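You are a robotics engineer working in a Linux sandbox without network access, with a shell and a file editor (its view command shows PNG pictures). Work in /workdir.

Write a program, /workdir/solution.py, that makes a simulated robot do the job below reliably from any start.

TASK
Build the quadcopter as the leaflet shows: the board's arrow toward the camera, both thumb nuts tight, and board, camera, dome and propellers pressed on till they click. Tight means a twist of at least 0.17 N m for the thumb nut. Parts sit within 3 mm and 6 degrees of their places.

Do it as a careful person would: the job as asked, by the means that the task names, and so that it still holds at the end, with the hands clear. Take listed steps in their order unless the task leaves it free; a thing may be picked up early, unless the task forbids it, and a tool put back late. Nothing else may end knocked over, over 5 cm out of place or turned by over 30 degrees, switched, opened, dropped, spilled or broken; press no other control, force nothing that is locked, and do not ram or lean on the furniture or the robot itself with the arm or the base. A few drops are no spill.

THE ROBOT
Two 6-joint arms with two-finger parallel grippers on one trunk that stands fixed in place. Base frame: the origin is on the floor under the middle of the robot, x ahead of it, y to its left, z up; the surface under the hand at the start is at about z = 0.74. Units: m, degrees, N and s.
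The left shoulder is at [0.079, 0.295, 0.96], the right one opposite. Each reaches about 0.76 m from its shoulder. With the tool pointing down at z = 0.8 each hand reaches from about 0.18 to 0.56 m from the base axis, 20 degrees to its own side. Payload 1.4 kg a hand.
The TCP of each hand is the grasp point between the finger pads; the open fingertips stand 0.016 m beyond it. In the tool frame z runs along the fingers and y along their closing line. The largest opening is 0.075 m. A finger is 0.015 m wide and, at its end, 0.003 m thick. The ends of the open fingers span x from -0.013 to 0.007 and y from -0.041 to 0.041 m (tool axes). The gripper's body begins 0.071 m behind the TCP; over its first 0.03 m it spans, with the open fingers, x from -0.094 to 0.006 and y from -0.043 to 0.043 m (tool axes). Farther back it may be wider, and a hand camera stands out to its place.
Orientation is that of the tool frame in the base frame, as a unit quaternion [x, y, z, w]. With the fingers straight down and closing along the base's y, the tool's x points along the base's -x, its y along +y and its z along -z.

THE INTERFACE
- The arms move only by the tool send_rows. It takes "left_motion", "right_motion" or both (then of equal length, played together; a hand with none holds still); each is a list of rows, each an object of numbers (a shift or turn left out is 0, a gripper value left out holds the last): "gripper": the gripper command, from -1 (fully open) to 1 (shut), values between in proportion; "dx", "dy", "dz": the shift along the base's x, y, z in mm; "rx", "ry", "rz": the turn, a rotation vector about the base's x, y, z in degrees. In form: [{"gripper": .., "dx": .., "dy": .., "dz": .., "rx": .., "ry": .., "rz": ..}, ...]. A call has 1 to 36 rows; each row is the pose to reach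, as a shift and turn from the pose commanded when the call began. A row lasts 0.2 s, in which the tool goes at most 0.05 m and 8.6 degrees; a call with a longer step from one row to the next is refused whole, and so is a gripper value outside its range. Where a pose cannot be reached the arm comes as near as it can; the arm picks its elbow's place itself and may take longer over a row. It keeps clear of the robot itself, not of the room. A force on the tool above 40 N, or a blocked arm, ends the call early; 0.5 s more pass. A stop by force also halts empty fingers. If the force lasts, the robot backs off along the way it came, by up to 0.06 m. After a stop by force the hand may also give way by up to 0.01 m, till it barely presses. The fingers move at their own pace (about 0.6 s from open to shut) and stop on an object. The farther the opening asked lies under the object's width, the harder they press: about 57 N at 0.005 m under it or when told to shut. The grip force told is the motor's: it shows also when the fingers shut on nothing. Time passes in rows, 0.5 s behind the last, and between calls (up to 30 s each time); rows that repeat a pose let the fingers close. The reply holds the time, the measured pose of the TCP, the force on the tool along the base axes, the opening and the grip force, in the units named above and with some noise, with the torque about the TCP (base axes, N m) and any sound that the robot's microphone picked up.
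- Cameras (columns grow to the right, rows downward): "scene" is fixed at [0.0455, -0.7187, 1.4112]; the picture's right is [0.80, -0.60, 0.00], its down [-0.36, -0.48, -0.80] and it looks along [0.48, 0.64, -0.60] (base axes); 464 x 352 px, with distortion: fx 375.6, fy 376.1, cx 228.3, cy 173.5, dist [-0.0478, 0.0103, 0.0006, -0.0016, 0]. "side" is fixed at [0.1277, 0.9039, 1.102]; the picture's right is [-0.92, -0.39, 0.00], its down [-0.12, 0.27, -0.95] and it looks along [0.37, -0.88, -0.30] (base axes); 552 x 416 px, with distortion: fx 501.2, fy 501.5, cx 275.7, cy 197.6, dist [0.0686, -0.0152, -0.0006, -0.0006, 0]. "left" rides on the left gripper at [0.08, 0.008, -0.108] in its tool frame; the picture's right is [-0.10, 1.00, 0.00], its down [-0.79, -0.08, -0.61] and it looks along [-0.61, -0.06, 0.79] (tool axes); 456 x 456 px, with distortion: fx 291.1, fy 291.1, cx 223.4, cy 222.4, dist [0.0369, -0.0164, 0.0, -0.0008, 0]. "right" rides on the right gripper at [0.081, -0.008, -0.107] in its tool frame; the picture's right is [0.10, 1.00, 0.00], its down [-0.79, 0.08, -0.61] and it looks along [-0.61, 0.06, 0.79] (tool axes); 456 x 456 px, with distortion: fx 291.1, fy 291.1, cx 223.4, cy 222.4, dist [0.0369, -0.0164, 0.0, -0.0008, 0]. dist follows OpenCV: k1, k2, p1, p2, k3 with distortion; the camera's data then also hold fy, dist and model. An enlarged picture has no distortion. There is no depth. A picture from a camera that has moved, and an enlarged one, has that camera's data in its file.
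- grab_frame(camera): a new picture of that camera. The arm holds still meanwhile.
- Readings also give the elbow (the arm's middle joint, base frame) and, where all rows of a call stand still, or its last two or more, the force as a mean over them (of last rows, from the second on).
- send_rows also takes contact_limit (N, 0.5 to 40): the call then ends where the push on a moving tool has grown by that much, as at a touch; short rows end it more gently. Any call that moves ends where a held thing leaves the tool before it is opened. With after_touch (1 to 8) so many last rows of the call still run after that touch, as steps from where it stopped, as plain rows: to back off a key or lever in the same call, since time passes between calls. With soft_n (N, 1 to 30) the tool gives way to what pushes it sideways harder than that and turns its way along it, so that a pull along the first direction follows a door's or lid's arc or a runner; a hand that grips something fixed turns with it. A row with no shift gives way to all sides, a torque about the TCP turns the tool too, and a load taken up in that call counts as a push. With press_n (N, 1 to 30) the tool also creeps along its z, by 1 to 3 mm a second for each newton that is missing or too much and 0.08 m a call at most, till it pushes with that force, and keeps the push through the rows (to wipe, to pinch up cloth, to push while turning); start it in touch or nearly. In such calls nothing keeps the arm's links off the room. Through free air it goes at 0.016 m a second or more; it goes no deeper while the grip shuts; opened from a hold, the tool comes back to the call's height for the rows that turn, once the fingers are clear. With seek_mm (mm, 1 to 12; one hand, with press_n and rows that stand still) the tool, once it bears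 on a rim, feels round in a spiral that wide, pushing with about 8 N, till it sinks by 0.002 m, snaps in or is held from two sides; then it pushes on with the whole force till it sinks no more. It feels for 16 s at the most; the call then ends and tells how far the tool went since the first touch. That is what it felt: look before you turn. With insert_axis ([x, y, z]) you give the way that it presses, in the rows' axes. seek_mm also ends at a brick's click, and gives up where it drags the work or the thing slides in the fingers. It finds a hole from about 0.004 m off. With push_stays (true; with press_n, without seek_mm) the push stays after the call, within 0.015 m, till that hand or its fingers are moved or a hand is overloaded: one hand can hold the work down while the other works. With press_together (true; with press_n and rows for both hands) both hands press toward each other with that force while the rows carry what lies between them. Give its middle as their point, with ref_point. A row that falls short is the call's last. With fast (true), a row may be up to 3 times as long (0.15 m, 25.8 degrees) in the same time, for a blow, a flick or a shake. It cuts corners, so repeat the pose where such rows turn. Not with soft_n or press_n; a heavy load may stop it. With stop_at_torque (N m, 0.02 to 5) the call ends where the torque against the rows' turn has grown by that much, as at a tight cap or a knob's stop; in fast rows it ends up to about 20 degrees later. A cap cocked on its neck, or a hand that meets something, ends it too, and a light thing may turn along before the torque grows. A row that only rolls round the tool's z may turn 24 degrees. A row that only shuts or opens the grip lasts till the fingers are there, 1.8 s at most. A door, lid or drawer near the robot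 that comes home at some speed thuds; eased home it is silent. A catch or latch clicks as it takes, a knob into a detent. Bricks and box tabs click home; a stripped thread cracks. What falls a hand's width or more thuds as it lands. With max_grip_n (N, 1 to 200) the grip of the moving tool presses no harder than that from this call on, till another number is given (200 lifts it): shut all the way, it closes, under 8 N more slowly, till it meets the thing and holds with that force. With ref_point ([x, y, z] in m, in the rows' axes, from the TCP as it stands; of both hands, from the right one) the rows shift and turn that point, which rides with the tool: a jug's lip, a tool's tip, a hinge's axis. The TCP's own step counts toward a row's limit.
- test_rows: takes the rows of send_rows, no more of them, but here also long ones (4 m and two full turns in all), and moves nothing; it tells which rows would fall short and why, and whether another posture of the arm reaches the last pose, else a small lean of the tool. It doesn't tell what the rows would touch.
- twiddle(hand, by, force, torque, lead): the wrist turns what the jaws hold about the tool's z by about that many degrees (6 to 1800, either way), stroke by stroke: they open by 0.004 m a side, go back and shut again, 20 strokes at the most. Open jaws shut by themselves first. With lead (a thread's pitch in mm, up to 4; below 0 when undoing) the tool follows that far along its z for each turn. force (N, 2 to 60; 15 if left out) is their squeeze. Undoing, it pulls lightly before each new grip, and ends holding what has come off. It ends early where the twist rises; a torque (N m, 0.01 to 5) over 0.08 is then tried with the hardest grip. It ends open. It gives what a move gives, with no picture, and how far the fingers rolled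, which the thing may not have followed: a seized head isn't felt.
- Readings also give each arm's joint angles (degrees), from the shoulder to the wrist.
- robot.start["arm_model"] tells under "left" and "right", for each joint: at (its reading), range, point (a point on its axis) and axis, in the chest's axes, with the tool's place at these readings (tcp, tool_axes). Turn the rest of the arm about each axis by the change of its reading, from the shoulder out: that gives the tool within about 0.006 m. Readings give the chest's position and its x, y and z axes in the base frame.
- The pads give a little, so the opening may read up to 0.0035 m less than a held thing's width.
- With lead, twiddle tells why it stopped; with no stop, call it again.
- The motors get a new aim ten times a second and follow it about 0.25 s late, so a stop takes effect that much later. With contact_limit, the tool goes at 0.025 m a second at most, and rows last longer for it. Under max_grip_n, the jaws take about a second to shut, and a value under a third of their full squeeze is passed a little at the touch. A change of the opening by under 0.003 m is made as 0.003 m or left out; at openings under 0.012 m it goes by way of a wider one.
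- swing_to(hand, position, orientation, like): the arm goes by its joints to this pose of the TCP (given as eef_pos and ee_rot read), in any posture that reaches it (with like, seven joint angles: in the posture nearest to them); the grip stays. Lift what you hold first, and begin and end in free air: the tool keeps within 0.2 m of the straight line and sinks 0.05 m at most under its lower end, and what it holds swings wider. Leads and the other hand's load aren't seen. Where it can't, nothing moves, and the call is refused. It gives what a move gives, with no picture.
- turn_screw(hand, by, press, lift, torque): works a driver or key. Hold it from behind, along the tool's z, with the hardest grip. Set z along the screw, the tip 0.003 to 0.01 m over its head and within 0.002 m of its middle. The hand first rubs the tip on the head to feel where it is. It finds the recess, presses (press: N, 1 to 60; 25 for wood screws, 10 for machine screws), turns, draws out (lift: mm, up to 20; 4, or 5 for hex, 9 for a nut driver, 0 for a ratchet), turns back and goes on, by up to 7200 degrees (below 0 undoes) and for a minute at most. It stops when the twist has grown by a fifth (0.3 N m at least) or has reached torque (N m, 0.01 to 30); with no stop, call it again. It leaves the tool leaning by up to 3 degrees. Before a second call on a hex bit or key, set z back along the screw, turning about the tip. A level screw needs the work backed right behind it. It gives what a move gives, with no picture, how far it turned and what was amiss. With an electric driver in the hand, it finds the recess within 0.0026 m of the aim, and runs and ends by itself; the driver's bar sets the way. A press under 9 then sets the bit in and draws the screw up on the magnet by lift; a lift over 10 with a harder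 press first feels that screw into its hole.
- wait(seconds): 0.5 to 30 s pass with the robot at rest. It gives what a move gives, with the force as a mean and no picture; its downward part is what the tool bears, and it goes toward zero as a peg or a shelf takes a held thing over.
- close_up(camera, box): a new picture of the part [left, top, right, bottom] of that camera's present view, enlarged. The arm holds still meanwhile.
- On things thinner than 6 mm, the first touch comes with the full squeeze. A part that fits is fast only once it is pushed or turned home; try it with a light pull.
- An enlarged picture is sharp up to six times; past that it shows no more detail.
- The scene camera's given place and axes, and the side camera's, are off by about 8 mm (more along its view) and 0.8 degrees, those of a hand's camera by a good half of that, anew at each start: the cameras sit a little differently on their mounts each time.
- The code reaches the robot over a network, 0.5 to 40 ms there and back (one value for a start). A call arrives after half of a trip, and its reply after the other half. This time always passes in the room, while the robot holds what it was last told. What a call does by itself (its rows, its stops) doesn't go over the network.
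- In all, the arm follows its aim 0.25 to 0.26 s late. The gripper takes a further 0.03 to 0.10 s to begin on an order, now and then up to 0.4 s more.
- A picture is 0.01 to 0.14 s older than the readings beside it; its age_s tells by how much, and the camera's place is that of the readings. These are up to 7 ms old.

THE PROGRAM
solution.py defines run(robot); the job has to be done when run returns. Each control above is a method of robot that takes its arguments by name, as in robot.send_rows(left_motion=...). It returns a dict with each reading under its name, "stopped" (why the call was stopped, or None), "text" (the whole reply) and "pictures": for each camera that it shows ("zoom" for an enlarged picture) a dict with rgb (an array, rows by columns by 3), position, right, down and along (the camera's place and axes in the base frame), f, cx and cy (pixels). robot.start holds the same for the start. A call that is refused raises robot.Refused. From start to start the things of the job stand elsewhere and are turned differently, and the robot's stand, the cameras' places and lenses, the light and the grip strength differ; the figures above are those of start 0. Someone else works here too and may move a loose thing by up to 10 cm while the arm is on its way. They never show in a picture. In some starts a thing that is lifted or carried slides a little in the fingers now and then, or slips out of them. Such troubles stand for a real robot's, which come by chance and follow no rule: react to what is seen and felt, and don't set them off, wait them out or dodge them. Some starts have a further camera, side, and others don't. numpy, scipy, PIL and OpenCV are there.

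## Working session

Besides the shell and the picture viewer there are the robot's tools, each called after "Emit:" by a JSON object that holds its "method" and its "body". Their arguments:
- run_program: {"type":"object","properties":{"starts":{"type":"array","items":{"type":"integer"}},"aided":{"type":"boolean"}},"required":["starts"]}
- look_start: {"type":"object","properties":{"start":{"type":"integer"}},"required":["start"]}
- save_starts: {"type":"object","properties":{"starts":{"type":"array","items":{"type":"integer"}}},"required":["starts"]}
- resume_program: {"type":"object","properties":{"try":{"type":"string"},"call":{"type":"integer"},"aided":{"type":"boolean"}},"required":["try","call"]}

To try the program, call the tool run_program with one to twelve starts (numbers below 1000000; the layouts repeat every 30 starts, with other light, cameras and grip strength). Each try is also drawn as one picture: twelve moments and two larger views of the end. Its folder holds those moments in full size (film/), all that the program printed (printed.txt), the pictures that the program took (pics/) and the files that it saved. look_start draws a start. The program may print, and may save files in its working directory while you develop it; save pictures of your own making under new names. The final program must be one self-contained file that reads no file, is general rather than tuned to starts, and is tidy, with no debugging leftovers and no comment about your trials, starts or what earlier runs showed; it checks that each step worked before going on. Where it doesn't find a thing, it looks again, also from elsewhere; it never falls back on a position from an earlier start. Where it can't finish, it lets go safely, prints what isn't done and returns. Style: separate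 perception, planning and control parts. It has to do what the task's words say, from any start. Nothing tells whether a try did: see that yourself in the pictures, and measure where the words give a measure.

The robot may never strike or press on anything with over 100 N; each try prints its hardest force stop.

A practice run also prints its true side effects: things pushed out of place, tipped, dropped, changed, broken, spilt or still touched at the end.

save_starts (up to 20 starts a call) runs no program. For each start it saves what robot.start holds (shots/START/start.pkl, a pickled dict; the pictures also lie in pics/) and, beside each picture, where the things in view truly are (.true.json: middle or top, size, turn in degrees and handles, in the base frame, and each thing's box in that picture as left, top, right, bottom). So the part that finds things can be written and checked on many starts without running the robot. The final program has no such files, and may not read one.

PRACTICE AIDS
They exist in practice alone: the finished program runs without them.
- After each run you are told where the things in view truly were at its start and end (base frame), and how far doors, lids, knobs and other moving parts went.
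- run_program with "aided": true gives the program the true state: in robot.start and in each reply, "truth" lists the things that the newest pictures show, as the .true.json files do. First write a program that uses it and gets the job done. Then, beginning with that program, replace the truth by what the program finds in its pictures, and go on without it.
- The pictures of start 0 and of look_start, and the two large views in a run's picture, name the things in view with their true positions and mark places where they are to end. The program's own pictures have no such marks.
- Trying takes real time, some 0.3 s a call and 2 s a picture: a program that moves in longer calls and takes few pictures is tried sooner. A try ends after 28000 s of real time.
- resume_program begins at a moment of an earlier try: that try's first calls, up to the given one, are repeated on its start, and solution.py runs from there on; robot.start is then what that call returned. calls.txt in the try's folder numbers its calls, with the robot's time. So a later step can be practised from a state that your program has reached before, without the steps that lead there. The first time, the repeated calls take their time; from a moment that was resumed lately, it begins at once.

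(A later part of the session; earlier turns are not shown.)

View /workdir/v/a.png

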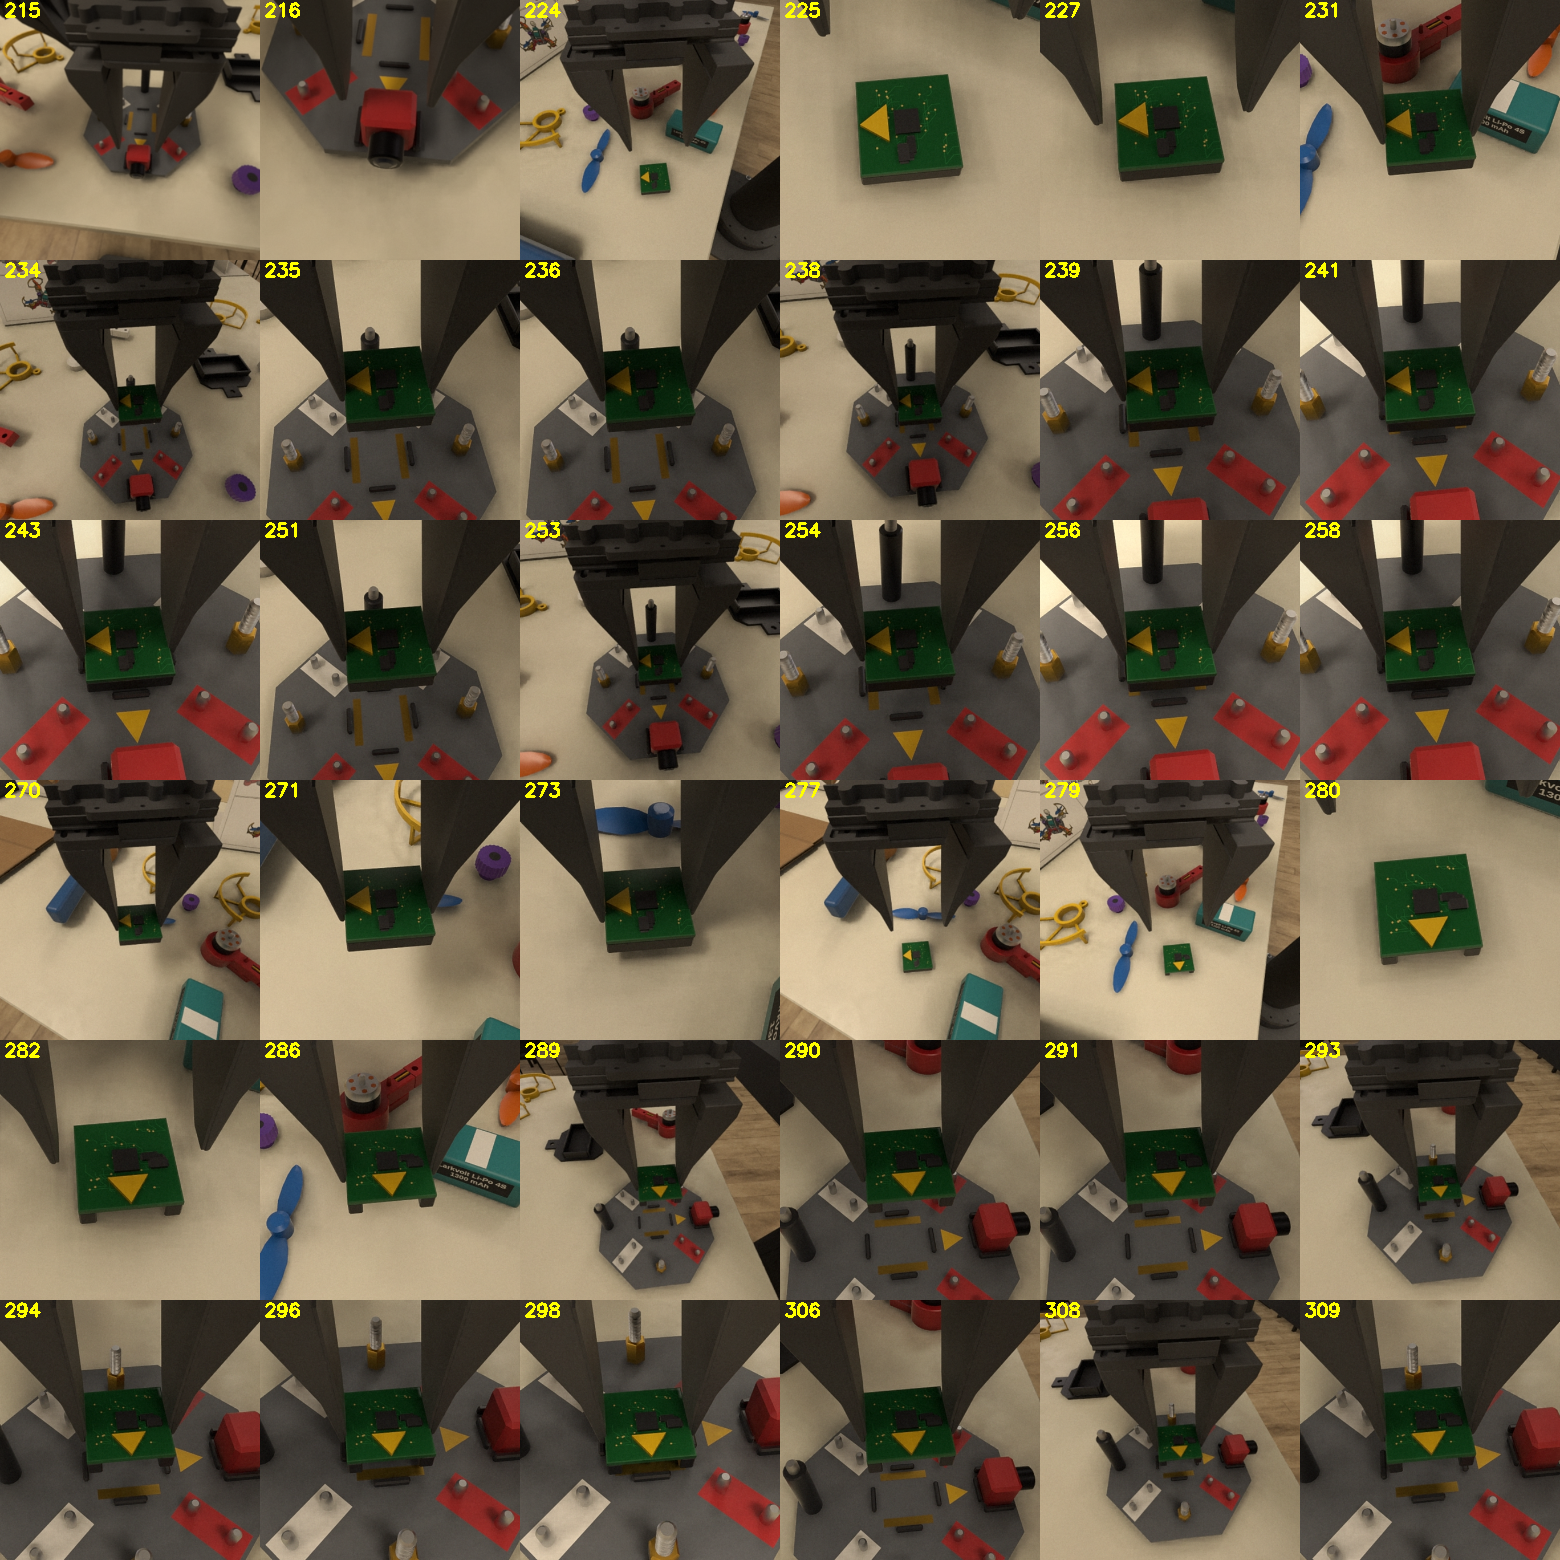

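```bash
cd /workdir; cat src/g_scene.py
```

```text
# ======================================================================================
# Perception: finding and following the parts
# ======================================================================================

HUES = ('red', 'orange', 'yellow', 'green', 'teal', 'blue', 'purple')
# What gives a part away: the pixels' class, their middle on the part and their radius (mm), and their least area (cm²).
TELLTALES = {'grey hub': ('dark', (0, 0, 10), 65, 45), 'black plate': ('dark', (0, 0, 8), 45, 25),
             'teal battery': ('teal', (0, 0, 25), 40, 7), 'red arm': ('red', (-20, 0, 18), 55, 6),
             'white arm': ('dark', (0, 0, 33), 16, 0.4), 'yellow guard': ('yellow', (16, 0, 10), 55, 3),
             'blue prop': ('blue', (0, 0, 7), 50, 2.5), 'orange prop': ('orange', (0, 0, 7), 50, 2.5),
             'green board': ('green', (0, 0, 10), 22, 2.5), 'red camera': ('red', (0, 0, 18), 15, 1.3),
             'purple nut': ('purple', (0, 0, 18), 14, 1), 'white dome': ('faint', (0, 0, 8), 26, 0.8)}
WHITE_BODY = ('faint', (-25, 0, 15), 50, 1.5)
# The map of the table: its cells' size and their middles, with rows along x and columns along y.
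CELL = 4 * MM
GRID = np.stack(np.meshgrid(np.arange(0.1, 0.86, CELL), np.arange(-0.76, 0.76, CELL), [TABLE], indexing='ij'),
                axis=-1)[:, :, 0].astype(np.float32)
# The share of a model's edges that must show in a picture: to find a part, to follow one, and to do so with more signs.
FOUND, FOLLOWED, FAINT = 0.62, 0.5, 0.38


def white_of(rgb):
    """The table top's colour, from a picture that is mostly of the table."""
    pixels = rgb[:300:3, ::3].reshape(-1, 3).astype(float)
    brightness = pixels.sum(axis=1)
    return np.median(pixels[brightness > np.percentile(brightness, 75)], axis=0)


def colour_masks(view):
    """Which pixels have each of the kit's hues, are dark, or look like the table: with faint edges, or plain."""
    features = view.smooth(0.8)
    chroma = np.linalg.norm(features[..., 1:], axis=2) / (features[..., 0] + 0.08)
    hues = unit((np.array([COLOURS[hue] for hue in HUES]) @ TO_FEATURE.T)[:, 1:])
    nearest = np.argmax(features[..., 1:] @ hues.T, axis=2)
    masks = {hue: (nearest == k) & (chroma > 0.55) for k, hue in enumerate(HUES)}
    masks['dark'] = (chroma <= 0.55) & (features[..., 0] < 0.5)
    masks['table'] = (chroma < 0.16) & (features[..., 0] > 0.55)
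    steepness = np.hypot(*(cv2.Sobel(view.smooth(1.2)[..., 0], cv2.CV_32F, a, 1 - a) / 8 for a in (0, 1)))
    masks['faint'] = (steepness > 0.014) & (cv2.erode(masks['table'].astype(np.uint8), np.ones((3, 3))) > 0)
    masks['plain'] = masks['table'] & (cv2.dilate((steepness > 0.018).astype(np.uint8), disc(4)) == 0)
    return masks


def disc(radius):
    return cv2.getStructuringElement(cv2.MORPH_ELLIPSE, (2 * radius + 1,) * 2)


def silhouette(view, bodies, grow=0):
    mask = np.zeros(view.size[::-1], np.uint8)
    for model, T in bodies:
        pixels = np.clip(view.pixels(apply(T, model.corners)), -5000, 5000).round().astype(np.int32)
        for hull in model.hulls(pixels):
            cv2.fillConvexPoly(mask, cv2.convexHull(hull), 1)
    return cv2.dilate(mask, disc(grow)) > 0


def frame_of(view, model, T):
    """The corners of the pixel box round a model."""
    pixels = view.pixels(apply(T, model.corners))
    return pixels.min(axis=0), pixels.max(axis=0)


def colour_match(view, model, T, others):
    """The share of a model's visible surface that has about the colour it should have, and the share in view."""
    low, high = frame_of(view, model, T)
    xs, ys = (np.linspace(a, b, 28) for a, b in zip(low, high))
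    pixels = np.stack(np.meshgrid(xs, ys), axis=-1).reshape(-1, 2)
    own = np.isfinite(model.cast(T, view.rays(pixels))[0])
    pixels = pixels[own & view.holds(pixels)]
    _, body, expected, _ = cast_all([(model, T), *others], view.rays(pixels))
    if np.sum(body == 0) < 5:
        return 0.0, 0.0
    column, row = pixels[body == 0].round().astype(int).T
    found, expected = view.smooth(0.8)[row, column], expected[body == 0]
    tints = [f[:, 1:] / (f[:, :1] + 0.15) for f in (found, expected)]
    alike = np.linalg.norm(tints[0] - tints[1], axis=1) < 0.25 + 0.5 * np.linalg.norm(tints[1], axis=1)
    ratio = (found[:, 0] + 0.1) / (expected[:, 0] + 0.1)
    return float(np.mean(alike & (ratio > 0.5) & (ratio < 1.9))), float(len(found) / own.sum())


def convincing(view, model, others, fit, second):
    """Whether a fit shows its model: by its edges alone, or else by its colours and a second fit that agrees."""
    return fit.score > FOLLOWED or (fit.score > FAINT and length((second.T - fit.T)[:3, 3]) < 1.5 * MM
                                    and colour_match(view, model, fit.T, others)[0] > 0.5)


def from_above(view, camera, masks, height):
    """Masks of a view laid on the map, as if all that they show were at one height over the table."""
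    seen = apply(inv(camera), GRID + (0, 0, height))
    pixels = np.where((np.linalg.norm(seen, axis=2) < 0.62)[..., None], view.pixels(seen), -9).astype(np.float32)
    return cv2.remap(np.dstack(masks).astype(np.float32), pixels, None, cv2.INTER_LINEAR)


class Scene:
    """Keeps track of the kit's parts through the pictures of the hand cameras."""

    def __init__(self, hands):
        self.hands = hands
        self.parts = [Part(kind, colour) for kind, colour, count in KIT for _ in range(count)]
        self.hub, self.belief = self.parts[0], Belief(hands, self.parts)
        self.glimpses, self.hints, self.bare = [], {str(part): [] for part in self.parts}, None

    def those(self, state=None, kind=None, colour=None):
        return [part for part in self.parts if state in (None, part.state) and kind in (None, part.kind)
                and colour in (None, part.colour)]

    def whole(self, part):
        """The model of a part with all that is mounted on it."""
        return part.model.joined([(p.model, inv(part.T) @ p.T) for p in self.parts if p.rides_on(part)])

    def calibrate(self, hand):
        """Finds the table's colour in a hand's camera, and where that camera truly sits, from the fingers in it."""
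        picture = hand.picture()
        hand.white = white_of(picture['rgb'])
        views = [View(picture, hand.white), View(hand.picture([88, 130, 368, 410]), hand.white)]
        fingers, told, carry = gripper_model(hand.opening), inv(hand.told_mount), adjoint(hand.told_mount)
        T = shift_into_place(views[0], fingers, told, [], 36).T
        fit = refine(views, fingers, T, carry @ spread(4, 0.3) @ carry.T, (), (12, 12, 6, 3), told)
        log('calibrate', hand.name, fit.score, twist_of(told @ inv(fit.T)) / U, hand.white)
        if fit.score > FOUND:
            hand.mount = inv(fit.T)
        return fit.score > FOUND

    def _around(self, hand, view, without=(), riders=False):
        """The gripper and the parts that may show in a view, as models with their poses in the camera."""
        bodies, to_camera = [(gripper_model(hand.opening), inv(hand.mount))], inv(hand.T @ hand.mount)
        bodies += [(gripper_model(other.opening), to_camera @ other.T) for other in self.hands
                   if other is not hand and length(other.T[:3, 3] - hand.T[:3, 3]) < 0.3]
        for part in self.parts:
            left_out = any(part is other or (riders and part.rides_on(other)) for other in without)
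            if part.state != 'unseen' and not left_out and not (part.rides_on(self.hub) and self.hub.state == 'unseen'):
                T = to_camera @ part.T
                low, high = frame_of(view, part.model, T)
                if T[2, 3] > 0.02 and np.all(high > 0) and np.all(low < view.size):
                    bodies.append((part.model, T))
        return bodies

    def _view(self, hand):
        hand.view = View(hand.picture(), hand.white)
        self.belief.note_move(hand)
        return hand.view

    def _zoom(self, hand, model, T, least=0.1):
        """An enlarged view, at least that many metres wide, of a model that is at T in a hand's camera."""
        low, high = (np.clip(corner, 0, hand.view.size) for corner in frame_of(hand.view, model, T))
        side = int(np.clip(max(*(high - low) + 24, least * hand.view.f / T[2, 3]), 76, hand.view.size.min()))
        left, top = np.clip((low + high - side) / 2, 0, hand.view.size - side).astype(int).tolist()
        view = View(hand.picture([left, top, left + side, top + side]), hand.white)
        self.belief.note_move(hand)
        return view

    def look(self, hand):
        """Takes a picture, follows the loose parts in it, and searches it for those that are missing."""
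        view = self._view(hand)
        eye = (hand.T @ hand.mount)[:3, 3]
        loose = sorted(self.those('loose'), key=lambda part: length(part.T[:3, 3] - eye))
        if not any([self._follow(hand, view, part) for part in loose]) and len(loose) > len(self.those('loose')) + 1:
            # When nothing is where it should be, the picture was taken while the arm still swayed.
            for part in loose:
                part.state = 'loose'
            return
        masks = colour_masks(view)
        for kind, colour, _ in KIT:
            for part in self.those('unseen', kind, colour):
                spots = self._seeds(hand, TELLTALES[str(part)], masks, self._around(hand, view))
                if not any(self._try(hand, view, part, spot) for spot in spots):
                    break
            if not self.those('unseen', kind, colour):
                self.hints[f'{colour} {kind}'].clear()
        if self.bare is None:
            self.glimpses.append((hand, hand.angles, masks['plain']))
        show(self, hand, view, 'look')

    def inspect(self, hand, part):
        """Looks closely at a loose or mounted part; true if it is about where it was thought to be."""
        view = self._zoom(hand, self.whole(part), self.belief.expect(hand, part)[0])
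        found = self._follow(hand, view, part)
        show(self, hand, view, 'inspect')
        return found

    def _follow(self, hand, view, part):
        """Fits a part near its expected place, and tells whether it is there; None if too little of that is in view.

        A part that is clearly not there counts as unseen again.
        """
        model, (T, covariance) = self.whole(part), self.belief.expect(hand, part)
        low, high = frame_of(view, model, T)
        if T[2, 3] < 0.02 or length(T[:3, 3]) > 0.6 or np.any(high < 0) or np.any(low > view.size):
            return None
        others, scale = self._around(hand, view, [part], riders=True), view.f / T[2, 3]
        share = colour_match(view, model, T, others)[1]
        if share < 0.2 and len(Outline(view, model, T, others)) < 100:
            return None
        reach = 3 * math.sqrt(np.linalg.eigvalsh(covariance[:3, :3])[-1]) * scale
        start = shift_into_place(view, model, T, others, reach).T if reach > 7 else T
        fit = moved = refine([view], model, start, 2 * covariance, others, (8, 5, 3), T)
        log('follow', hand.name, part, share, reach, fit.score, fit.count, self.belief.surprise(hand, part, fit), twist_of(inv(T) @ fit.T) / U)
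        if fit.count < 10:
            return None
        if fit.score < FOUND or self.belief.surprise(hand, part, fit) > 25:
            yaws = (-14, -7, 0, 7, 14) if part.period else (0,)
            start = max((shift_into_place(view, model, T @ place(yaw=yaw), others, reach + 12 * MM * scale)
                         for yaw in yaws), key=lambda trial: trial.score).T
            wider = covariance + spread((10, 10, 0.3), (0.3, 0.3, 10))
            moved = refine([view], model, start, wider, others, (10, 6, 3), T)
            log('moved?', moved.score, twist_of(inv(T) @ moved.T) / U)
            least = max(FOUND, fit.score + (0.05 if fit.score < FOUND else -0.03))
            if (share > 0.4 or moved.count > 150) and moved.score > least:
                self.belief.doubt(part.root, 10, 10)
                fit = moved
        if convincing(view, model, others, fit, moved) and self.belief.surprise(hand, part, fit) < 40:
            self.belief.update(hand, part, fit)
            return True
        if part.state == 'loose' and share > 0.6 and length(T[:3, 3]) < 0.45:
            log('LOST', part)
            part.state = 'unseen'
        return False

    @staticmethod
    def _seeds(hand, telltale, masks, known):
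        """Places on the table where pixels that no known body explains suggest a part, the likeliest first."""
        view, (name, point, radius, least) = hand.view, telltale
        unexplained = ~silhouette(view, known, 5 if name == 'faint' else 3)
        layers = from_above(view, hand.T @ hand.mount, [masks[name] & unexplained, masks['table'] & unexplained,
                                                        unexplained], point[2] * MM)
        sigma = 0.6 * radius * MM / CELL
        area = cv2.GaussianBlur(layers[..., 0], (0, 0), sigma) * 2 * math.pi * (100 * sigma * CELL) ** 2
        round_about = cv2.blur(layers, (int(2 * (radius + 25) * MM / CELL),) * 2)
        peaks = ((area == cv2.dilate(area, np.ones((int(sigma) * 2 + 1,) * 2))) & (area > least)
                 & (round_about[..., 1] > 0.25 * round_about[..., 2]))
        return GRID[peaks][np.argsort(-area[peaks])] + (0, 0, point[2] * MM)

    def _try(self, hand, view, part, spot):
        """Tests whether a missing part stands at a spot, at any yaw, and confirms that in an enlarged picture."""
        others, camera, model = self._around(hand, view), hand.T @ hand.mount, self.whole(part)
        _, point, radius, _ = TELLTALES[str(part)]
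        reach = (0.35 * radius + 9) * MM * view.f / apply(inv(camera), spot)[2]
        starts = (inv(camera) @ place(*spot, yaw) @ pose(None, -np.array(point) * MM)
                  for yaw in np.arange(0, part.period or 1, 15))
        trials = [shift_into_place(view, model, T, others[:1], reach) for T in starts]
        if max(trial.score for trial in trials) < 0.28:
            return False
        last, fits = part.local, []
        for T in (trial.T for trial in sorted(trials, key=lambda trial: -trial.score * trial.count)[:3]):
            part.local = place(*(camera @ T)[:2, 3], TABLE, yaw_of(camera @ T))
            self.belief.forget(part, 15, 10)
            prior, covariance = self.belief.expect(hand, part)
            fit = refine([view], model, T, covariance, others, (10, 6, 3), prior)
            fits.append((fit, part.local, prior, covariance))
        fit, part.local, prior, covariance = max(fits, key=lambda entry: entry[0].score)
        colour, share = colour_match(view, model, fit.T, others)
        log('try', hand.name, part, (camera @ fit.T)[:3, 3] * 100, yaw_of(camera @ fit.T), max(t.score for t in trials), fit.score, fit.count, colour, share)
        if fit.score > 0.66 and fit.count > 15 and colour > 0.4:
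            self.hints[str(part)].append((fit.score * min(fit.count, 100), part.middle))
        if fit.score > 0.56 and colour > 0.4 and share > (0.8 if part.colour == 'white' else 0.55):
            zoom = self._zoom(hand, model, fit.T)
            fit = refine([zoom], model, fit.T, covariance, others, (12, 8, 5, 3), prior)
            log('confirm', part, fit.score, fit.count, colour_match(zoom, model, fit.T, others), self.belief.surprise(hand, part, fit))
            show(self, hand, zoom, 'confirm', [(model, fit.T)])
            if fit.score > (0.55 if part.kind == 'dome' else FOUND) and self.belief.surprise(hand, part, fit) < 25:
                part.state, part.sought = 'loose', False
                self.belief.update(hand, part, fit)
                return True
        part.local = last
        return False

    def _guesses(self, hand, part):
        """Poses in a hand's camera for a part that was lost: in each lie, on the table or on other things."""
        camera, masks = hand.T @ hand.mount, colour_masks(hand.view)
        for telltale in [TELLTALES[str(part)]] + [WHITE_BODY] * (str(part) == 'white arm'):
            unlike = [other for other in self.parts if telltale[0] in HUES and other.colour != part.colour]
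            spots = self._seeds(hand, telltale, masks, self._around(hand, hand.view, unlike))
            nearest = sorted(spots, key=lambda spot: length(spot - part.middle))[:3]
            for spot, lie, height in itertools.product(nearest, part.lies, (0, 0.022, 0.044)):
                point, ray = apply(lie, np.array(telltale[1]) * MM), spot - camera[:3, 3]
                at = spot + ray * (TABLE + height + point[2] - spot[2]) / ray[2]
                for yaw in range(0, 360 if abs(lie[2, 2]) < 0.5 else part.period or 1, 15):
                    yield inv(camera) @ place(*at, yaw) @ pose(None, -point) @ lie

    def find_askew(self, hand, part):
        """Searches a hand's last view for a lost part that may have fallen over, or onto other things."""
        view, model, others = hand.view, part.model, self._around(hand, hand.view)
        trials = [shift_into_place(view, model, T, others[:1], 0.03 * view.f / T[2, 3])
                  for T in self._guesses(hand, part) if T[2, 3] > 0.05]
        fits = [refine([view], model, trial.T, spread(8, 15), others, (10, 6, 4, 3))
                for trial in sorted(trials, key=lambda trial: -trial.score * trial.count ** 0.5)[:14]]
        fits = [fit for fit in fits if fit.score > FOUND and fit.count > 20
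                and min(colour_match(view, model, fit.T, others)) > 0.55]
        log('askew?', part, len(trials), [round(fit.score, 2) for fit in fits])
        if fits:
            best = sorted(fits, key=lambda fit: -fit.score)[:5]
            zoom = self._zoom(hand, model, best[0].T)
            fit = max((refine([zoom], model, fit.T, spread(8, 10), others, (16, 12, 8, 5, 3)) for fit in best),
                      key=lambda fit: fit.score * min(fit.count, 60))
            T = hand.T @ hand.mount @ fit.T
            log('askew', part, fit.score, fit.count, T[:3, 3] * 100, tilt_of(T), (apply(T, model.corners)[:, 2].min() - TABLE) / MM)
            show(self, hand, zoom, 'askew', [(model, fit.T)])
            if fit.score > 0.66 and fit.count > 40 and -8 * MM < apply(T, model.corners)[:, 2].min() - TABLE < 0.06:
                part.lie_at(T)
                part.sought = False
                self.belief.forget(part, 4, 4)

    def hint(self, part, visited):
        """The likeliest spot, away from those visited, at which a part like this seemed to show; or None."""
        taken = visited + [other.middle for other in self.those(None, part.kind) if other.state != 'unseen']
        hints = [hint for hint in self.hints[str(part)] if all(length((hint[1] - at)[:2]) > 0.035 for at in taken)]
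        return max(hints, key=lambda hint: hint[0], default=(0, None))[1]

    def inspect_held(self, hand):
        """Fits the held part in the fingers; false if it should show there and does not."""
        part = hand.held
        model, T, taken = self.whole(part), inv(hand.mount) @ part.local, inv(hand.mount) @ hand.taken
        view = hand.zoom = self._zoom(hand, model, T, 0.12)
        others = self._around(hand, view, [part], riders=True)
        fit = max((refine([view], model, T, spread((1, 1, 0.3), (1, 1, 3)), others, reaches, taken)
                   for reaches in ((4, 3), (12, 8, 5, 3))), key=lambda f: f.score)
        free = refine([view], model, fit.T, spread(4, 6), others, (12, 8, 5, 3))
        if free.score < FOUND:
            start = shift_into_place(view, model, T, others, 10 * MM * view.f / T[2, 3]).T
            free = max(free, refine([view], model, start, spread(6, 10), others, (24, 16, 10, 5, 3), T),
                       key=lambda f: f.score)
        log('held', part, fit.score, fit.count, twist_of(inv(taken) @ fit.T) / U, 'free', free.score, twist_of(inv(taken) @ free.T) / U)
        if free.score > max(FOLLOWED, fit.score + 0.06):
            fit, hand.taken = free, hand.mount @ free.T
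        there = convincing(view, model, others, fit, free)
        if there:
            part.local = hand.mount @ fit.T
        show(self, hand, view, 'held')
        return there or fit.count < 10

    def inspect_target(self, hand, part):
        """Follows what the held part is to go on, in the same picture or else in its own; false if it is missed."""
        found = self._follow(hand, hand.zoom, part)
        show(self, hand, hand.zoom, 'held')
        if not found:
            self.look(hand)
            found = part.root.state != 'unseen' and self.inspect(hand, part.root) is not False
        return found

    def misfit(self, hand, part, seat):
        """How a mounted part lies off its seat, as a twist; None if it can't be made out."""
        T = self.belief.expect(hand, part)[0]
        view = self._zoom(hand, part.model, T, 0.12)
        self._follow(hand, view, self.hub)
        T, others = self.belief.expect(hand, part)[0], self._around(hand, view, [part])
        fit = refine([view], part.model, T, spread((0.7, 0.7, 3), (3, 3, 5)), others, (16, 10, 5, 3))
        off = twist_of(inv(self.belief.expect(hand, part.parent)[0] @ seat) @ fit.T)
        log('misfit', part, fit.score, fit.count, off / U)
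        show(self, hand, view, 'seat')
        return off if fit.score > FOLLOWED else None

    def map_table(self):
        """Finds the cells of the map with plain table top or a part in them, and with nothing else above."""
        votes, own = np.zeros((3, *GRID.shape[:2])), np.zeros(GRID.shape[:2], np.uint8)
        for hand, angles, plain in self.glimpses:
            camera = hand.gauge.truly(angles)[0] @ hand.mount
            bodies = [(part.model, inv(camera) @ part.T) for part in self.those('loose')]
            bodies = [(gripper_model(WIDE), inv(hand.mount))] + [(model, T) for model, T in bodies if T[2, 3] > 0.1]
            vote = np.where(plain, 1, -1) * ~silhouette(hand.view, bodies, 9)
            votes += [from_above(hand.view, camera, [vote], height) for height in (0, 0.02, 0.04)]
        for part in self.those('loose'):
            cells = np.rint((apply(part.T, part.model.corners) - GRID[0, 0])[:, 1::-1] / CELL).astype(np.int32)
            cv2.fillConvexPoly(own, cv2.convexHull(cells), 1)
        bare = (votes[0] > 0.3) & np.all(votes > -0.3, axis=0) | cv2.dilate(own, disc(5)) & (votes[0] > -0.3) | own
        _, labels, stats, _ = cv2.connectedComponentsWithStats(1 - cv2.morphologyEx(bare, cv2.MORPH_CLOSE, disc(2)))
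        bare = ((labels == 0) | (stats[labels, cv2.CC_STAT_AREA] < 60)).astype(np.uint8)
        _, labels, stats, _ = cv2.connectedComponentsWithStats(cv2.morphologyEx(bare, cv2.MORPH_OPEN, disc(6)))
        self.bare = labels == 1 + np.argmax(stats[1:, cv2.CC_STAT_AREA])
```

```bash
cd /workdir; cat src/c_parts.py src/d_fit.py
```

```text
# ======================================================================================
# Perception: the kit and the gripper (mm; each part stands on z = 0)
# ======================================================================================

DECK, BEAM, PLATE, MOTOR, MAST = 10.0, 23.5, 27.5, 43.0, 60.0
STUD, REACH, MAST_AT, SOCKET_AT = 52.0, 118.0, 58.0, -57.4
# The gripper's largest opening (m).
WIDE = 0.075
ARM_COLOURS = {45: 'white', 135: 'white', 225: 'red', 315: 'red'}
PROP_COLOURS = {45: 'blue', 135: 'orange', 225: 'blue', 315: 'orange'}


def bevelled(a, b, z0, z1, cut, colour, edges):
    rings = ((cut, z0), (0, z0 + cut), (0, z1 - cut), (cut, z1))
    return Solid([[(x, y, z) for x, y in cut_rectangle(a - d, b - d, 0.02 if d else cut)] for d, z in rings],
                 colour, edges)


def pin(x, y, radius, z0, z1, colour):
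    return lathe(x, y, [(radius, z0), (radius, z1 - 1.5), (radius - 1, z1)], colour, 12, 'outline')


def tab(x0, x1, y0, y1):
    rings = ((0, DECK), (0, DECK + 3.2), (0.7, DECK + 3.9))
    return Solid([[(x, y, z) for x, y in rectangle(x0 + d, x1 - d, y0 + d, y1 - d)] for d, z in rings],
                 'black', 'outline')


def hub_solids(colour):
    solids = [prism(cut_rectangle(68, 68, 39.8), 5, DECK, colour), prism(circle(0, 0, 55, 8), 0, 5, 'black', 'none'),
              tab(-7.5, 7.5, -47.1, -45), patch([(-7.1, -27), (0, -40.2), (7.1, -27)], DECK, 'yellow'),
              lathe(0, MAST_AT, [(5.9, DECK), (5.9, MAST - 0.8), (5.1, MAST)], 'black', 16, 'outline'),
              pin(0, MAST_AT, 3, MAST, 67, 'steel')]
    for yaw, mark in ARM_COLOURS.items():
        seat = [patch(rectangle(33, 66, -8, 8), DECK, mark), pin(39, 0, 2.45, DECK, 21, 'steel'),
                pin(59, 0, 2.45, DECK, 21, 'steel')]
        solids += [solid.turned(yaw) for solid in seat] + [tab(19, 21.2, -7.5, 7.5).turned(yaw - 45)]
    for side in (-1, 1):
        solids += [lathe(side * STUD, 0, [(5.35, DECK), (5.35, BEAM)], 'brass', 6, 'all'),
                   pin(side * STUD, 0, 2.9, BEAM, 41.8, 'steel'),
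                   patch(rectangle(side * 15 - 2.5, side * 15 + 2.5, -15, 15), DECK, 'yellow'),
                   tab(side * 13.25 - 1, side * 13.25 + 1, -65.8, -47.2)]
    return solids


def arm_solids(colour):
    return [lathe(0, 0, [(20.35, 0), (20.35, BEAM)], colour, 24), box(-86, -15, -8, 8, DECK, BEAM, colour),
            box(-45.7, -15, -7.7, 7.7, 0, DECK, colour), pin(-28, 0, 1.95, BEAM, 31.8, colour),
            box(-51, -36, -2.8, 2.8, BEAM, 24.4, 'black', 'outline'),
            patch(rectangle(-51, -36, -0.8, 0.8), 24.4, 'yellow'),
            lathe(0, 0, [(13.9, BEAM), (13.9, 36.8)], 'black', 24),
            lathe(0, 0, [(13.95, 36.8), (13.95, 40.3), (12.1, MOTOR)], 'steel', 24), pin(0, 0, 2.5, MOTOR, 51, 'steel'),
            *[patch(circle(x, 0, 3, 16), BEAM, 'hole') for x in (-79, -59)],
            *[patch(circle(x, y, 2.26, 6), MOTOR, 'orange') for x, y in circle(0, 0, 8.8, 6)]]


def guard_solids(colour):
    solids = (bow(0, 14.95, 19.6, 0, 360, 0, 11.9, colour, 20) + bow(-28, 2.6, 6.6, 0, 360, 0, 4.8, colour, 12)
              + bow(0, 56.1, 59.1, -70, 70, 21, 28, colour, 14) + [box(-23, -19, -3, 3, 0, 4.8, colour, 'outline')])
    for yaw in (-62, 0, 62):
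        solids += [box(18.6, 58.9, -1.9, 1.9, 0, 3.4, colour).turned(yaw),
                   box(56.4, 58.9, -1.9, 1.9, 3.4, 21, colour).turned(yaw)]
    return solids


def plate_solids(colour):
    half = [box(42, 62, -11.9, 11.9, 0, 3.9, colour), patch(circle(STUD, 0, 3.7, 16), 3.9, 'steel'),
            box(19.4, 22.1, -40.8, 40.8, 4, 16.3, colour), box(-19.4, 19.4, 38.4, 40.8, 4, 16.3, colour)]
    return [prism(cut_rectangle(42, 44, 14), 0, 4, colour)] + half + [solid.turned(180) for solid in half]


def battery_solids(colour):
    return [bevelled(18.35, 37, 0, 30, 2.2, colour, 'outline'), patch(rectangle(-15.6, 15.6, -7.1, 7.1), 30, 'white')]


def board_solids(colour):
    rail = Solid([[(x, y, z) for x, y in rectangle(12.4, 17.9 - d, d - 17.9, 17.9 - d)]
                  for d, z in ((0.7, 0), (0, 0.7), (0, 8.7))], 'black', 'outline')
    return [box(-18, 18, -18, 18, 8.7, 10.6, colour), box(-4.6, 4.6, -4.6, 4.6, 10.6, 12, 'black'),
            prism([(-7, -7), (0, -17), (7, -7)], 10.6, 12.3, 'yellow'), rail, rail.turned(180)]


def camera_solids(colour):
    lens = lathe(0, 0, [(7.05, 9), (7.05, 19.4), (6.4, 20)], 'black', 16).moved(pose(rx(90), (0, 0, 13 * MM)))
    return [bevelled(11, 9, 0, 24, 2, colour, 'all'), lens]


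def nut_solids(colour):
    return [lathe(0, 0, [(7.45, 0), (7.45, 9)], colour), lathe(0, 0, [(12.3, 9), (12.3, 21)], colour, 24),
            patch(circle(0, 0, 4.5, 16), 21, 'black')]


def dome_solids(colour):
    return [lathe(0, 0, [(17.05, 0), (17.05, 12), (12.05, 16)], colour, 24)]


def prop_solids(colour):
    rings = [[(8.8 * math.sin(u) * math.cos(v), 1.1 * math.sin(u) * math.sin(v), 25.8 - 23.8 * math.cos(u))
              for v in np.arange(8) * math.pi / 4] for u in np.linspace(0.12, math.pi - 0.12, 9)]
    pitch = -18.8 if colour == 'blue' else 18.8
    blade = Solid(rings, colour, 'outline').moved(pose(rx(pitch) @ ry(90) @ rz(90), (0, 0, 4.9 * MM)))
    return [lathe(0, 0, [(7.5, 0), (7.5, 14), (4.5, 16)], colour), blade, blade.turned(180)]


def gripper_solids(opening):
    """The fingers at an opening (m) and the body behind them, in the tool frame."""
    half, solids = opening / MM / 2, []
    # Height, front edge, back edge, inner face and outer face of a finger.
    levels = [(-54, 8.9, -86, 3.8, 22.5), (-44.5, 6.9, -60.9, 3.25, 21.3), (-26.7, 7.1, -42.8, 1.95, 13.45),
              (-8.9, 6.5, -24.5, 0.25, 7), (15, 6.8, -5.4, -0.05, 2.85), (16, 5.1, -3.3, 0.65, 1.6)]
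    for side in (1, -1):
        rings = [[(x, y, z) for x, y in rectangle(back, front, *sorted((side * (half + inner), side * (half + outer))))]
                 for z, front, back, inner, outer in levels]
        solids += [Solid(rings[k:k + 2], 'gripper', 'outline') for k in range(len(rings) - 1)]
        solids.append(box(-94, 7, *sorted((side * (half + 3), side * (half + 23))), -62, -54, 'gripper', 'none'))
    return solids + [box(-40, 7, half - 35, half + 22, -64, -56, 'gripper', 'none'),
                     box(-94, 7, -43, 43, -101, -63, 'gripper', 'none')]


@functools.lru_cache(maxsize=8)
def gripper_model(opening):
    return Model(gripper_solids(opening))
# ======================================================================================
# Perception: fitting models to pictures
# ======================================================================================


class View:
    """A picture without distortion, as brightness and colour relative to the table top."""

    MARGIN = 25

    def __init__(self, picture, white):
        rgb = picture['rgb']
        self.f, self.centre = float(picture['f']), np.array([picture['cx'], picture['cy']], float)
        self.size = np.array(rgb.shape[1::-1])
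        if np.any(picture.get('dist', 0)):
            lens = np.array([[self.f, 0, self.centre[0]], [0, picture['fy'], self.centre[1]], [0, 0, 1]])
            ideal = np.array([[self.f, 0, self.centre[0]], [0, self.f, self.centre[1]], [0, 0, 1]])
            maps = cv2.initUndistortRectifyMap(lens, np.asarray(picture['dist'], float), None, ideal,
                                               tuple(self.size), cv2.CV_32FC1)
            rgb = cv2.remap(rgb, *maps, cv2.INTER_CUBIC, borderMode=cv2.BORDER_REPLICATE)
        self.rgb = rgb.astype(np.float32) / np.asarray(white, np.float32)
        self.features = self.rgb @ TO_FEATURE.T
        self._smooth, self._fields = {}, {}

    def pixels(self, points):
        return points[..., :2] / np.maximum(points[..., 2:], 0.005) * self.f + self.centre

    def rays(self, pixels):
        return (np.asarray(pixels, float) - self.centre) / self.f

    def holds(self, pixels, margin=0.0):
        return np.all((pixels >= margin) & (pixels <= self.size - 1 - margin), axis=-1)

    def smooth(self, sigma):
        if sigma not in self._smooth:
            self._smooth[sigma] = cv2.GaussianBlur(self.features, (0, 0), sigma)
        return self._smooth[sigma]

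    def field(self, shrink):
        """Softly normalised gradients of the shrunk picture (along x, along y, by doubled angle), with a margin."""
        if shrink not in self._fields:
            image = self.smooth(0.3 + 0.7 * shrink)[::shrink, ::shrink]
            gx, gy = (cv2.Sobel(image, cv2.CV_32F, a, 1 - a) / 8 / (image[..., :1] + 0.25) for a in (1, 0))
            xx, yy, xy = (gx * gx).sum(axis=2), (gy * gy).sum(axis=2), (gx * gy).sum(axis=2)
            scale = np.sqrt(xx + yy + 0.02 ** 2)[..., None]
            field = np.dstack([gx / scale, gy / scale, np.dstack([xx - yy, 2 * xy]) / scale ** 2])
            self._fields[shrink] = np.pad(field, ((self.MARGIN,) * 2, (self.MARGIN,) * 2, (0, 0)))
        return self._fields[shrink]


class Outline:
    """Points on the edges of a model that a view should show, with the change of colour expected across each."""

    def __init__(self, view, model, T, others=(), spacing=5.0, margin=2.0):
        seen = apply(T, model.corners)
        facing = model.normals @ inv(T)[:3, 3] > model.offsets
        a, b = facing[model.edges[:, 2]], facing[model.edges[:, 3]]
        edge = np.nonzero(((a != b) | (a & b & model.crease)) & (seen[model.edges[:, :2], 2].min(axis=1) > 0.02))[0]
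        ends = view.pixels(seen[model.edges[edge, :2]])
        spans = np.linalg.norm(ends[:, 1] - ends[:, 0], axis=1)
        total = np.r_[0, np.cumsum(spans)]
        at = np.arange(spacing / 2, total[-1], spacing)
        k = np.searchsorted(total, at) - 1
        share = ((at - total[k]) / spans[k])[:, None]
        along = (ends[k, 1] - ends[k, 0]) / spans[k, None]
        normals, edge = np.c_[-along[:, 1], along[:, 0]], edge[k]
        points = model.corners[model.edges[edge, 0]] * (1 - share) + model.corners[model.edges[edge, 1]] * share
        seen = apply(T, points)
        pixels = view.pixels(seen)
        keep = np.nonzero(view.holds(pixels, margin))[0]
        n, own = len(keep), seen[keep, 2]
        sides = np.vstack([pixels[keep] - 1.2 * normals[keep], pixels[keep] + 1.2 * normals[keep]])
        depth, body, feature, normal = cast_all([(model, T), *others], view.rays(sides))
        slack = 0.6 * MM + 4 * own / view.f
        near = np.minimum(depth[:n], depth[n:])
        change = feature[n:] - feature[:n]
        contrast = np.linalg.norm(change, axis=1)
        shaped = (np.sum(normal[:n] * normal[n:], axis=1) < 0.88) | (np.abs(depth[:n] - depth[n:]) > 2 * slack)
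        shown = ((np.abs(near - own) < slack) & (np.where(depth[:n] < depth[n:], body[:n], body[n:]) == 0)
                 & ((contrast > 0.05) | shaped))
        keep, contrast, change = keep[shown], contrast[shown], change[shown]
        self.points, self.normals, self.edge, self.share = points[keep], normals[keep], edge[keep], share[keep]
        self.signed = contrast > 0.4
        self.change = unit(change) * self.signed[:, None]
        self.weights = np.where(self.signed, 1.0, 0.4)

    def __len__(self):
        return len(self.points)

    def slopes(self, view, T):
        """How far each point moves across its edge (pixels) for a twist of the model in its own frame."""
        seen = apply(T, self.points)
        across = np.c_[self.normals, -np.sum(self.normals * seen[:, :2], axis=1) / seen[:, 2]] * view.f / seen[:, 2:]
        across = across @ T[:3, :3]
        return np.c_[across, np.cross(self.points, across)]

    def search(self, view, T, reach, most=3):
        """Offsets (pixels) and strengths of the likeliest edges that lie across each point."""
        sigma = 0.8 if reach < 9 else 1.2
        steps = np.arange(-math.ceil(reach) - 2, math.ceil(reach) + 3, dtype=np.float32)
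        pixels = view.pixels(apply(T, self.points))
        lines = pixels[:, None] + steps[None, :, None] * self.normals[:, None]
        along = np.c_[self.normals[:, 1], -self.normals[:, 0]][:, None]
        profile = sum(cv2.remap(view.smooth(sigma), (lines + k * along).astype(np.float32), None, cv2.INTER_LINEAR,
                                borderMode=cv2.BORDER_REPLICATE) for k in (-1.5, 0, 1.5)) / 3
        slope = (profile[:, 2:] - profile[:, :-2]) / 2
        rise = np.where(self.signed[:, None], np.einsum('nkc,nc->nk', slope, self.change),
                        np.linalg.norm(slope, axis=2))
        left, middle, right = rise[:, :-2], rise[:, 1:-1], rise[:, 2:]
        peaks = (middle > left) & (middle >= right)
        strength = np.where(peaks, np.maximum(middle, 0), 0) / (profile[:, 2:-2, 0] + 0.25)
        offsets = steps[2:-2] + 0.5 * (left - right) / np.minimum(left - 2 * middle + right, -1e-9)
        best = np.argsort(-strength, axis=1)[:, :most]
        strength = np.take_along_axis(strength, best, axis=1)
        half = np.where(self.signed, 0.045, 0.018)[:, None]
        return (np.where(strength > 0, np.take_along_axis(offsets, best, axis=1), 0.0),
                strength ** 2 / (strength ** 2 + half ** 2))

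    def correlate(self, view, T, shrink, reach):
        """How well the outline matches the view at each shift of up to reach pixels, in steps of shrink."""
        r, field = min(math.ceil(reach / shrink), view.MARGIN - 1), view.field(shrink)
        spots = np.rint(view.pixels(apply(T, self.points)) / shrink).astype(int) + view.MARGIN - r
        nx, ny = self.normals[:, :1], self.normals[:, 1:]
        plain = (self.weights * ~self.signed)[:, None]
        wanted = np.c_[self.change * nx, self.change * ny, (nx * nx - ny * ny) * plain, 2 * nx * ny * plain]
        scores = sum(field[row:row + 2 * r + 1, column:column + 2 * r + 1] @ values
                     for (column, row), values in zip(spots, wanted.astype(np.float32)))
        return scores / self.weights.sum()


class Fit:
    """A model's pose in the camera, the share of its edges that were found there, and their number.

    What the picture alone says is kept as the curvature (information) and the slope (pull) of its log-likelihood.
    """

    def __init__(self, T, score=0.0, count=0.0, information=np.zeros((6, 6)), pull=np.zeros(6)):
        self.T, self.score, self.count, self.information, self.pull = T, score, count, information, pull


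def refine(views, model, T, covariance, others=(), reaches=(12, 6, 3), prior=None):
    """Moves the model until its edges lie on those of the views, which share one camera pose."""
    prior, stiffness = T if prior is None else prior, np.linalg.inv(covariance)
    fit = Fit(T)
    for reach in reaches:
        found = []
        for view in views:
            outline = Outline(view, model, T, others, spacing=6.0 if reach > 4 else 4.0)
            if len(outline):
                found.append((outline.slopes(view, T), *outline.search(view, T, reach), outline.weights))
        if not found:
            return Fit(T)
        slopes, offsets, strengths, weights = (np.concatenate(column) for column in zip(*found))
        away, step = twist_of(inv(prior) @ T), np.zeros(6)
        trust = min(0.5, 60 / weights.sum())
        for sigma in np.geomspace(0.6 * reach, max(0.7, 0.12 * reach), 9):
            misses = offsets - (slopes @ step)[:, None]
            likely = strengths * np.exp(-0.5 * (misses / sigma) ** 2)
            belief = likely / (likely.sum(axis=1, keepdims=True) + 0.15) * weights[:, None] * trust / min(sigma, 2) ** 2
            normal = (slopes * belief.sum(axis=1, keepdims=True)).T @ slopes + stiffness
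            step = np.linalg.solve(normal, slopes.T @ (belief * offsets).sum(axis=1) - stiffness @ away)
        T = T @ twist(step)
        misses = offsets - (slopes @ step)[:, None]
        matched = (strengths * np.exp(-0.5 * (misses / 1.5) ** 2)).max(axis=1)
        fit = Fit(T, float(weights @ matched / weights.sum()), float(weights.sum()), normal - stiffness,
                  stiffness @ (away + step))
    return fit


def shift_into_place(view, model, T, others, reach):
    """Tries the model at all shifts of up to reach pixels, and gives the best."""
    shrink = int(np.clip(round(reach / 20), 1, 4))
    outline = Outline(view, model, T, others, spacing=2.0 + 1.5 * shrink)
    if len(outline) < 8:
        return Fit(T)
    scores = outline.correlate(view, T, shrink, reach)
    row, column = np.unravel_index(np.argmax(scores), scores.shape)
    middle = apply(T, outline.points).mean(axis=0)
    goal = view.pixels(middle) + (np.array([column, row]) - len(scores) // 2) * shrink
    swing = turn(np.cross(unit(middle), unit(np.r_[view.rays(goal), 1])))
    return Fit(pose(swing) @ T, float(scores[row, column]), float(outline.weights.sum()))
```

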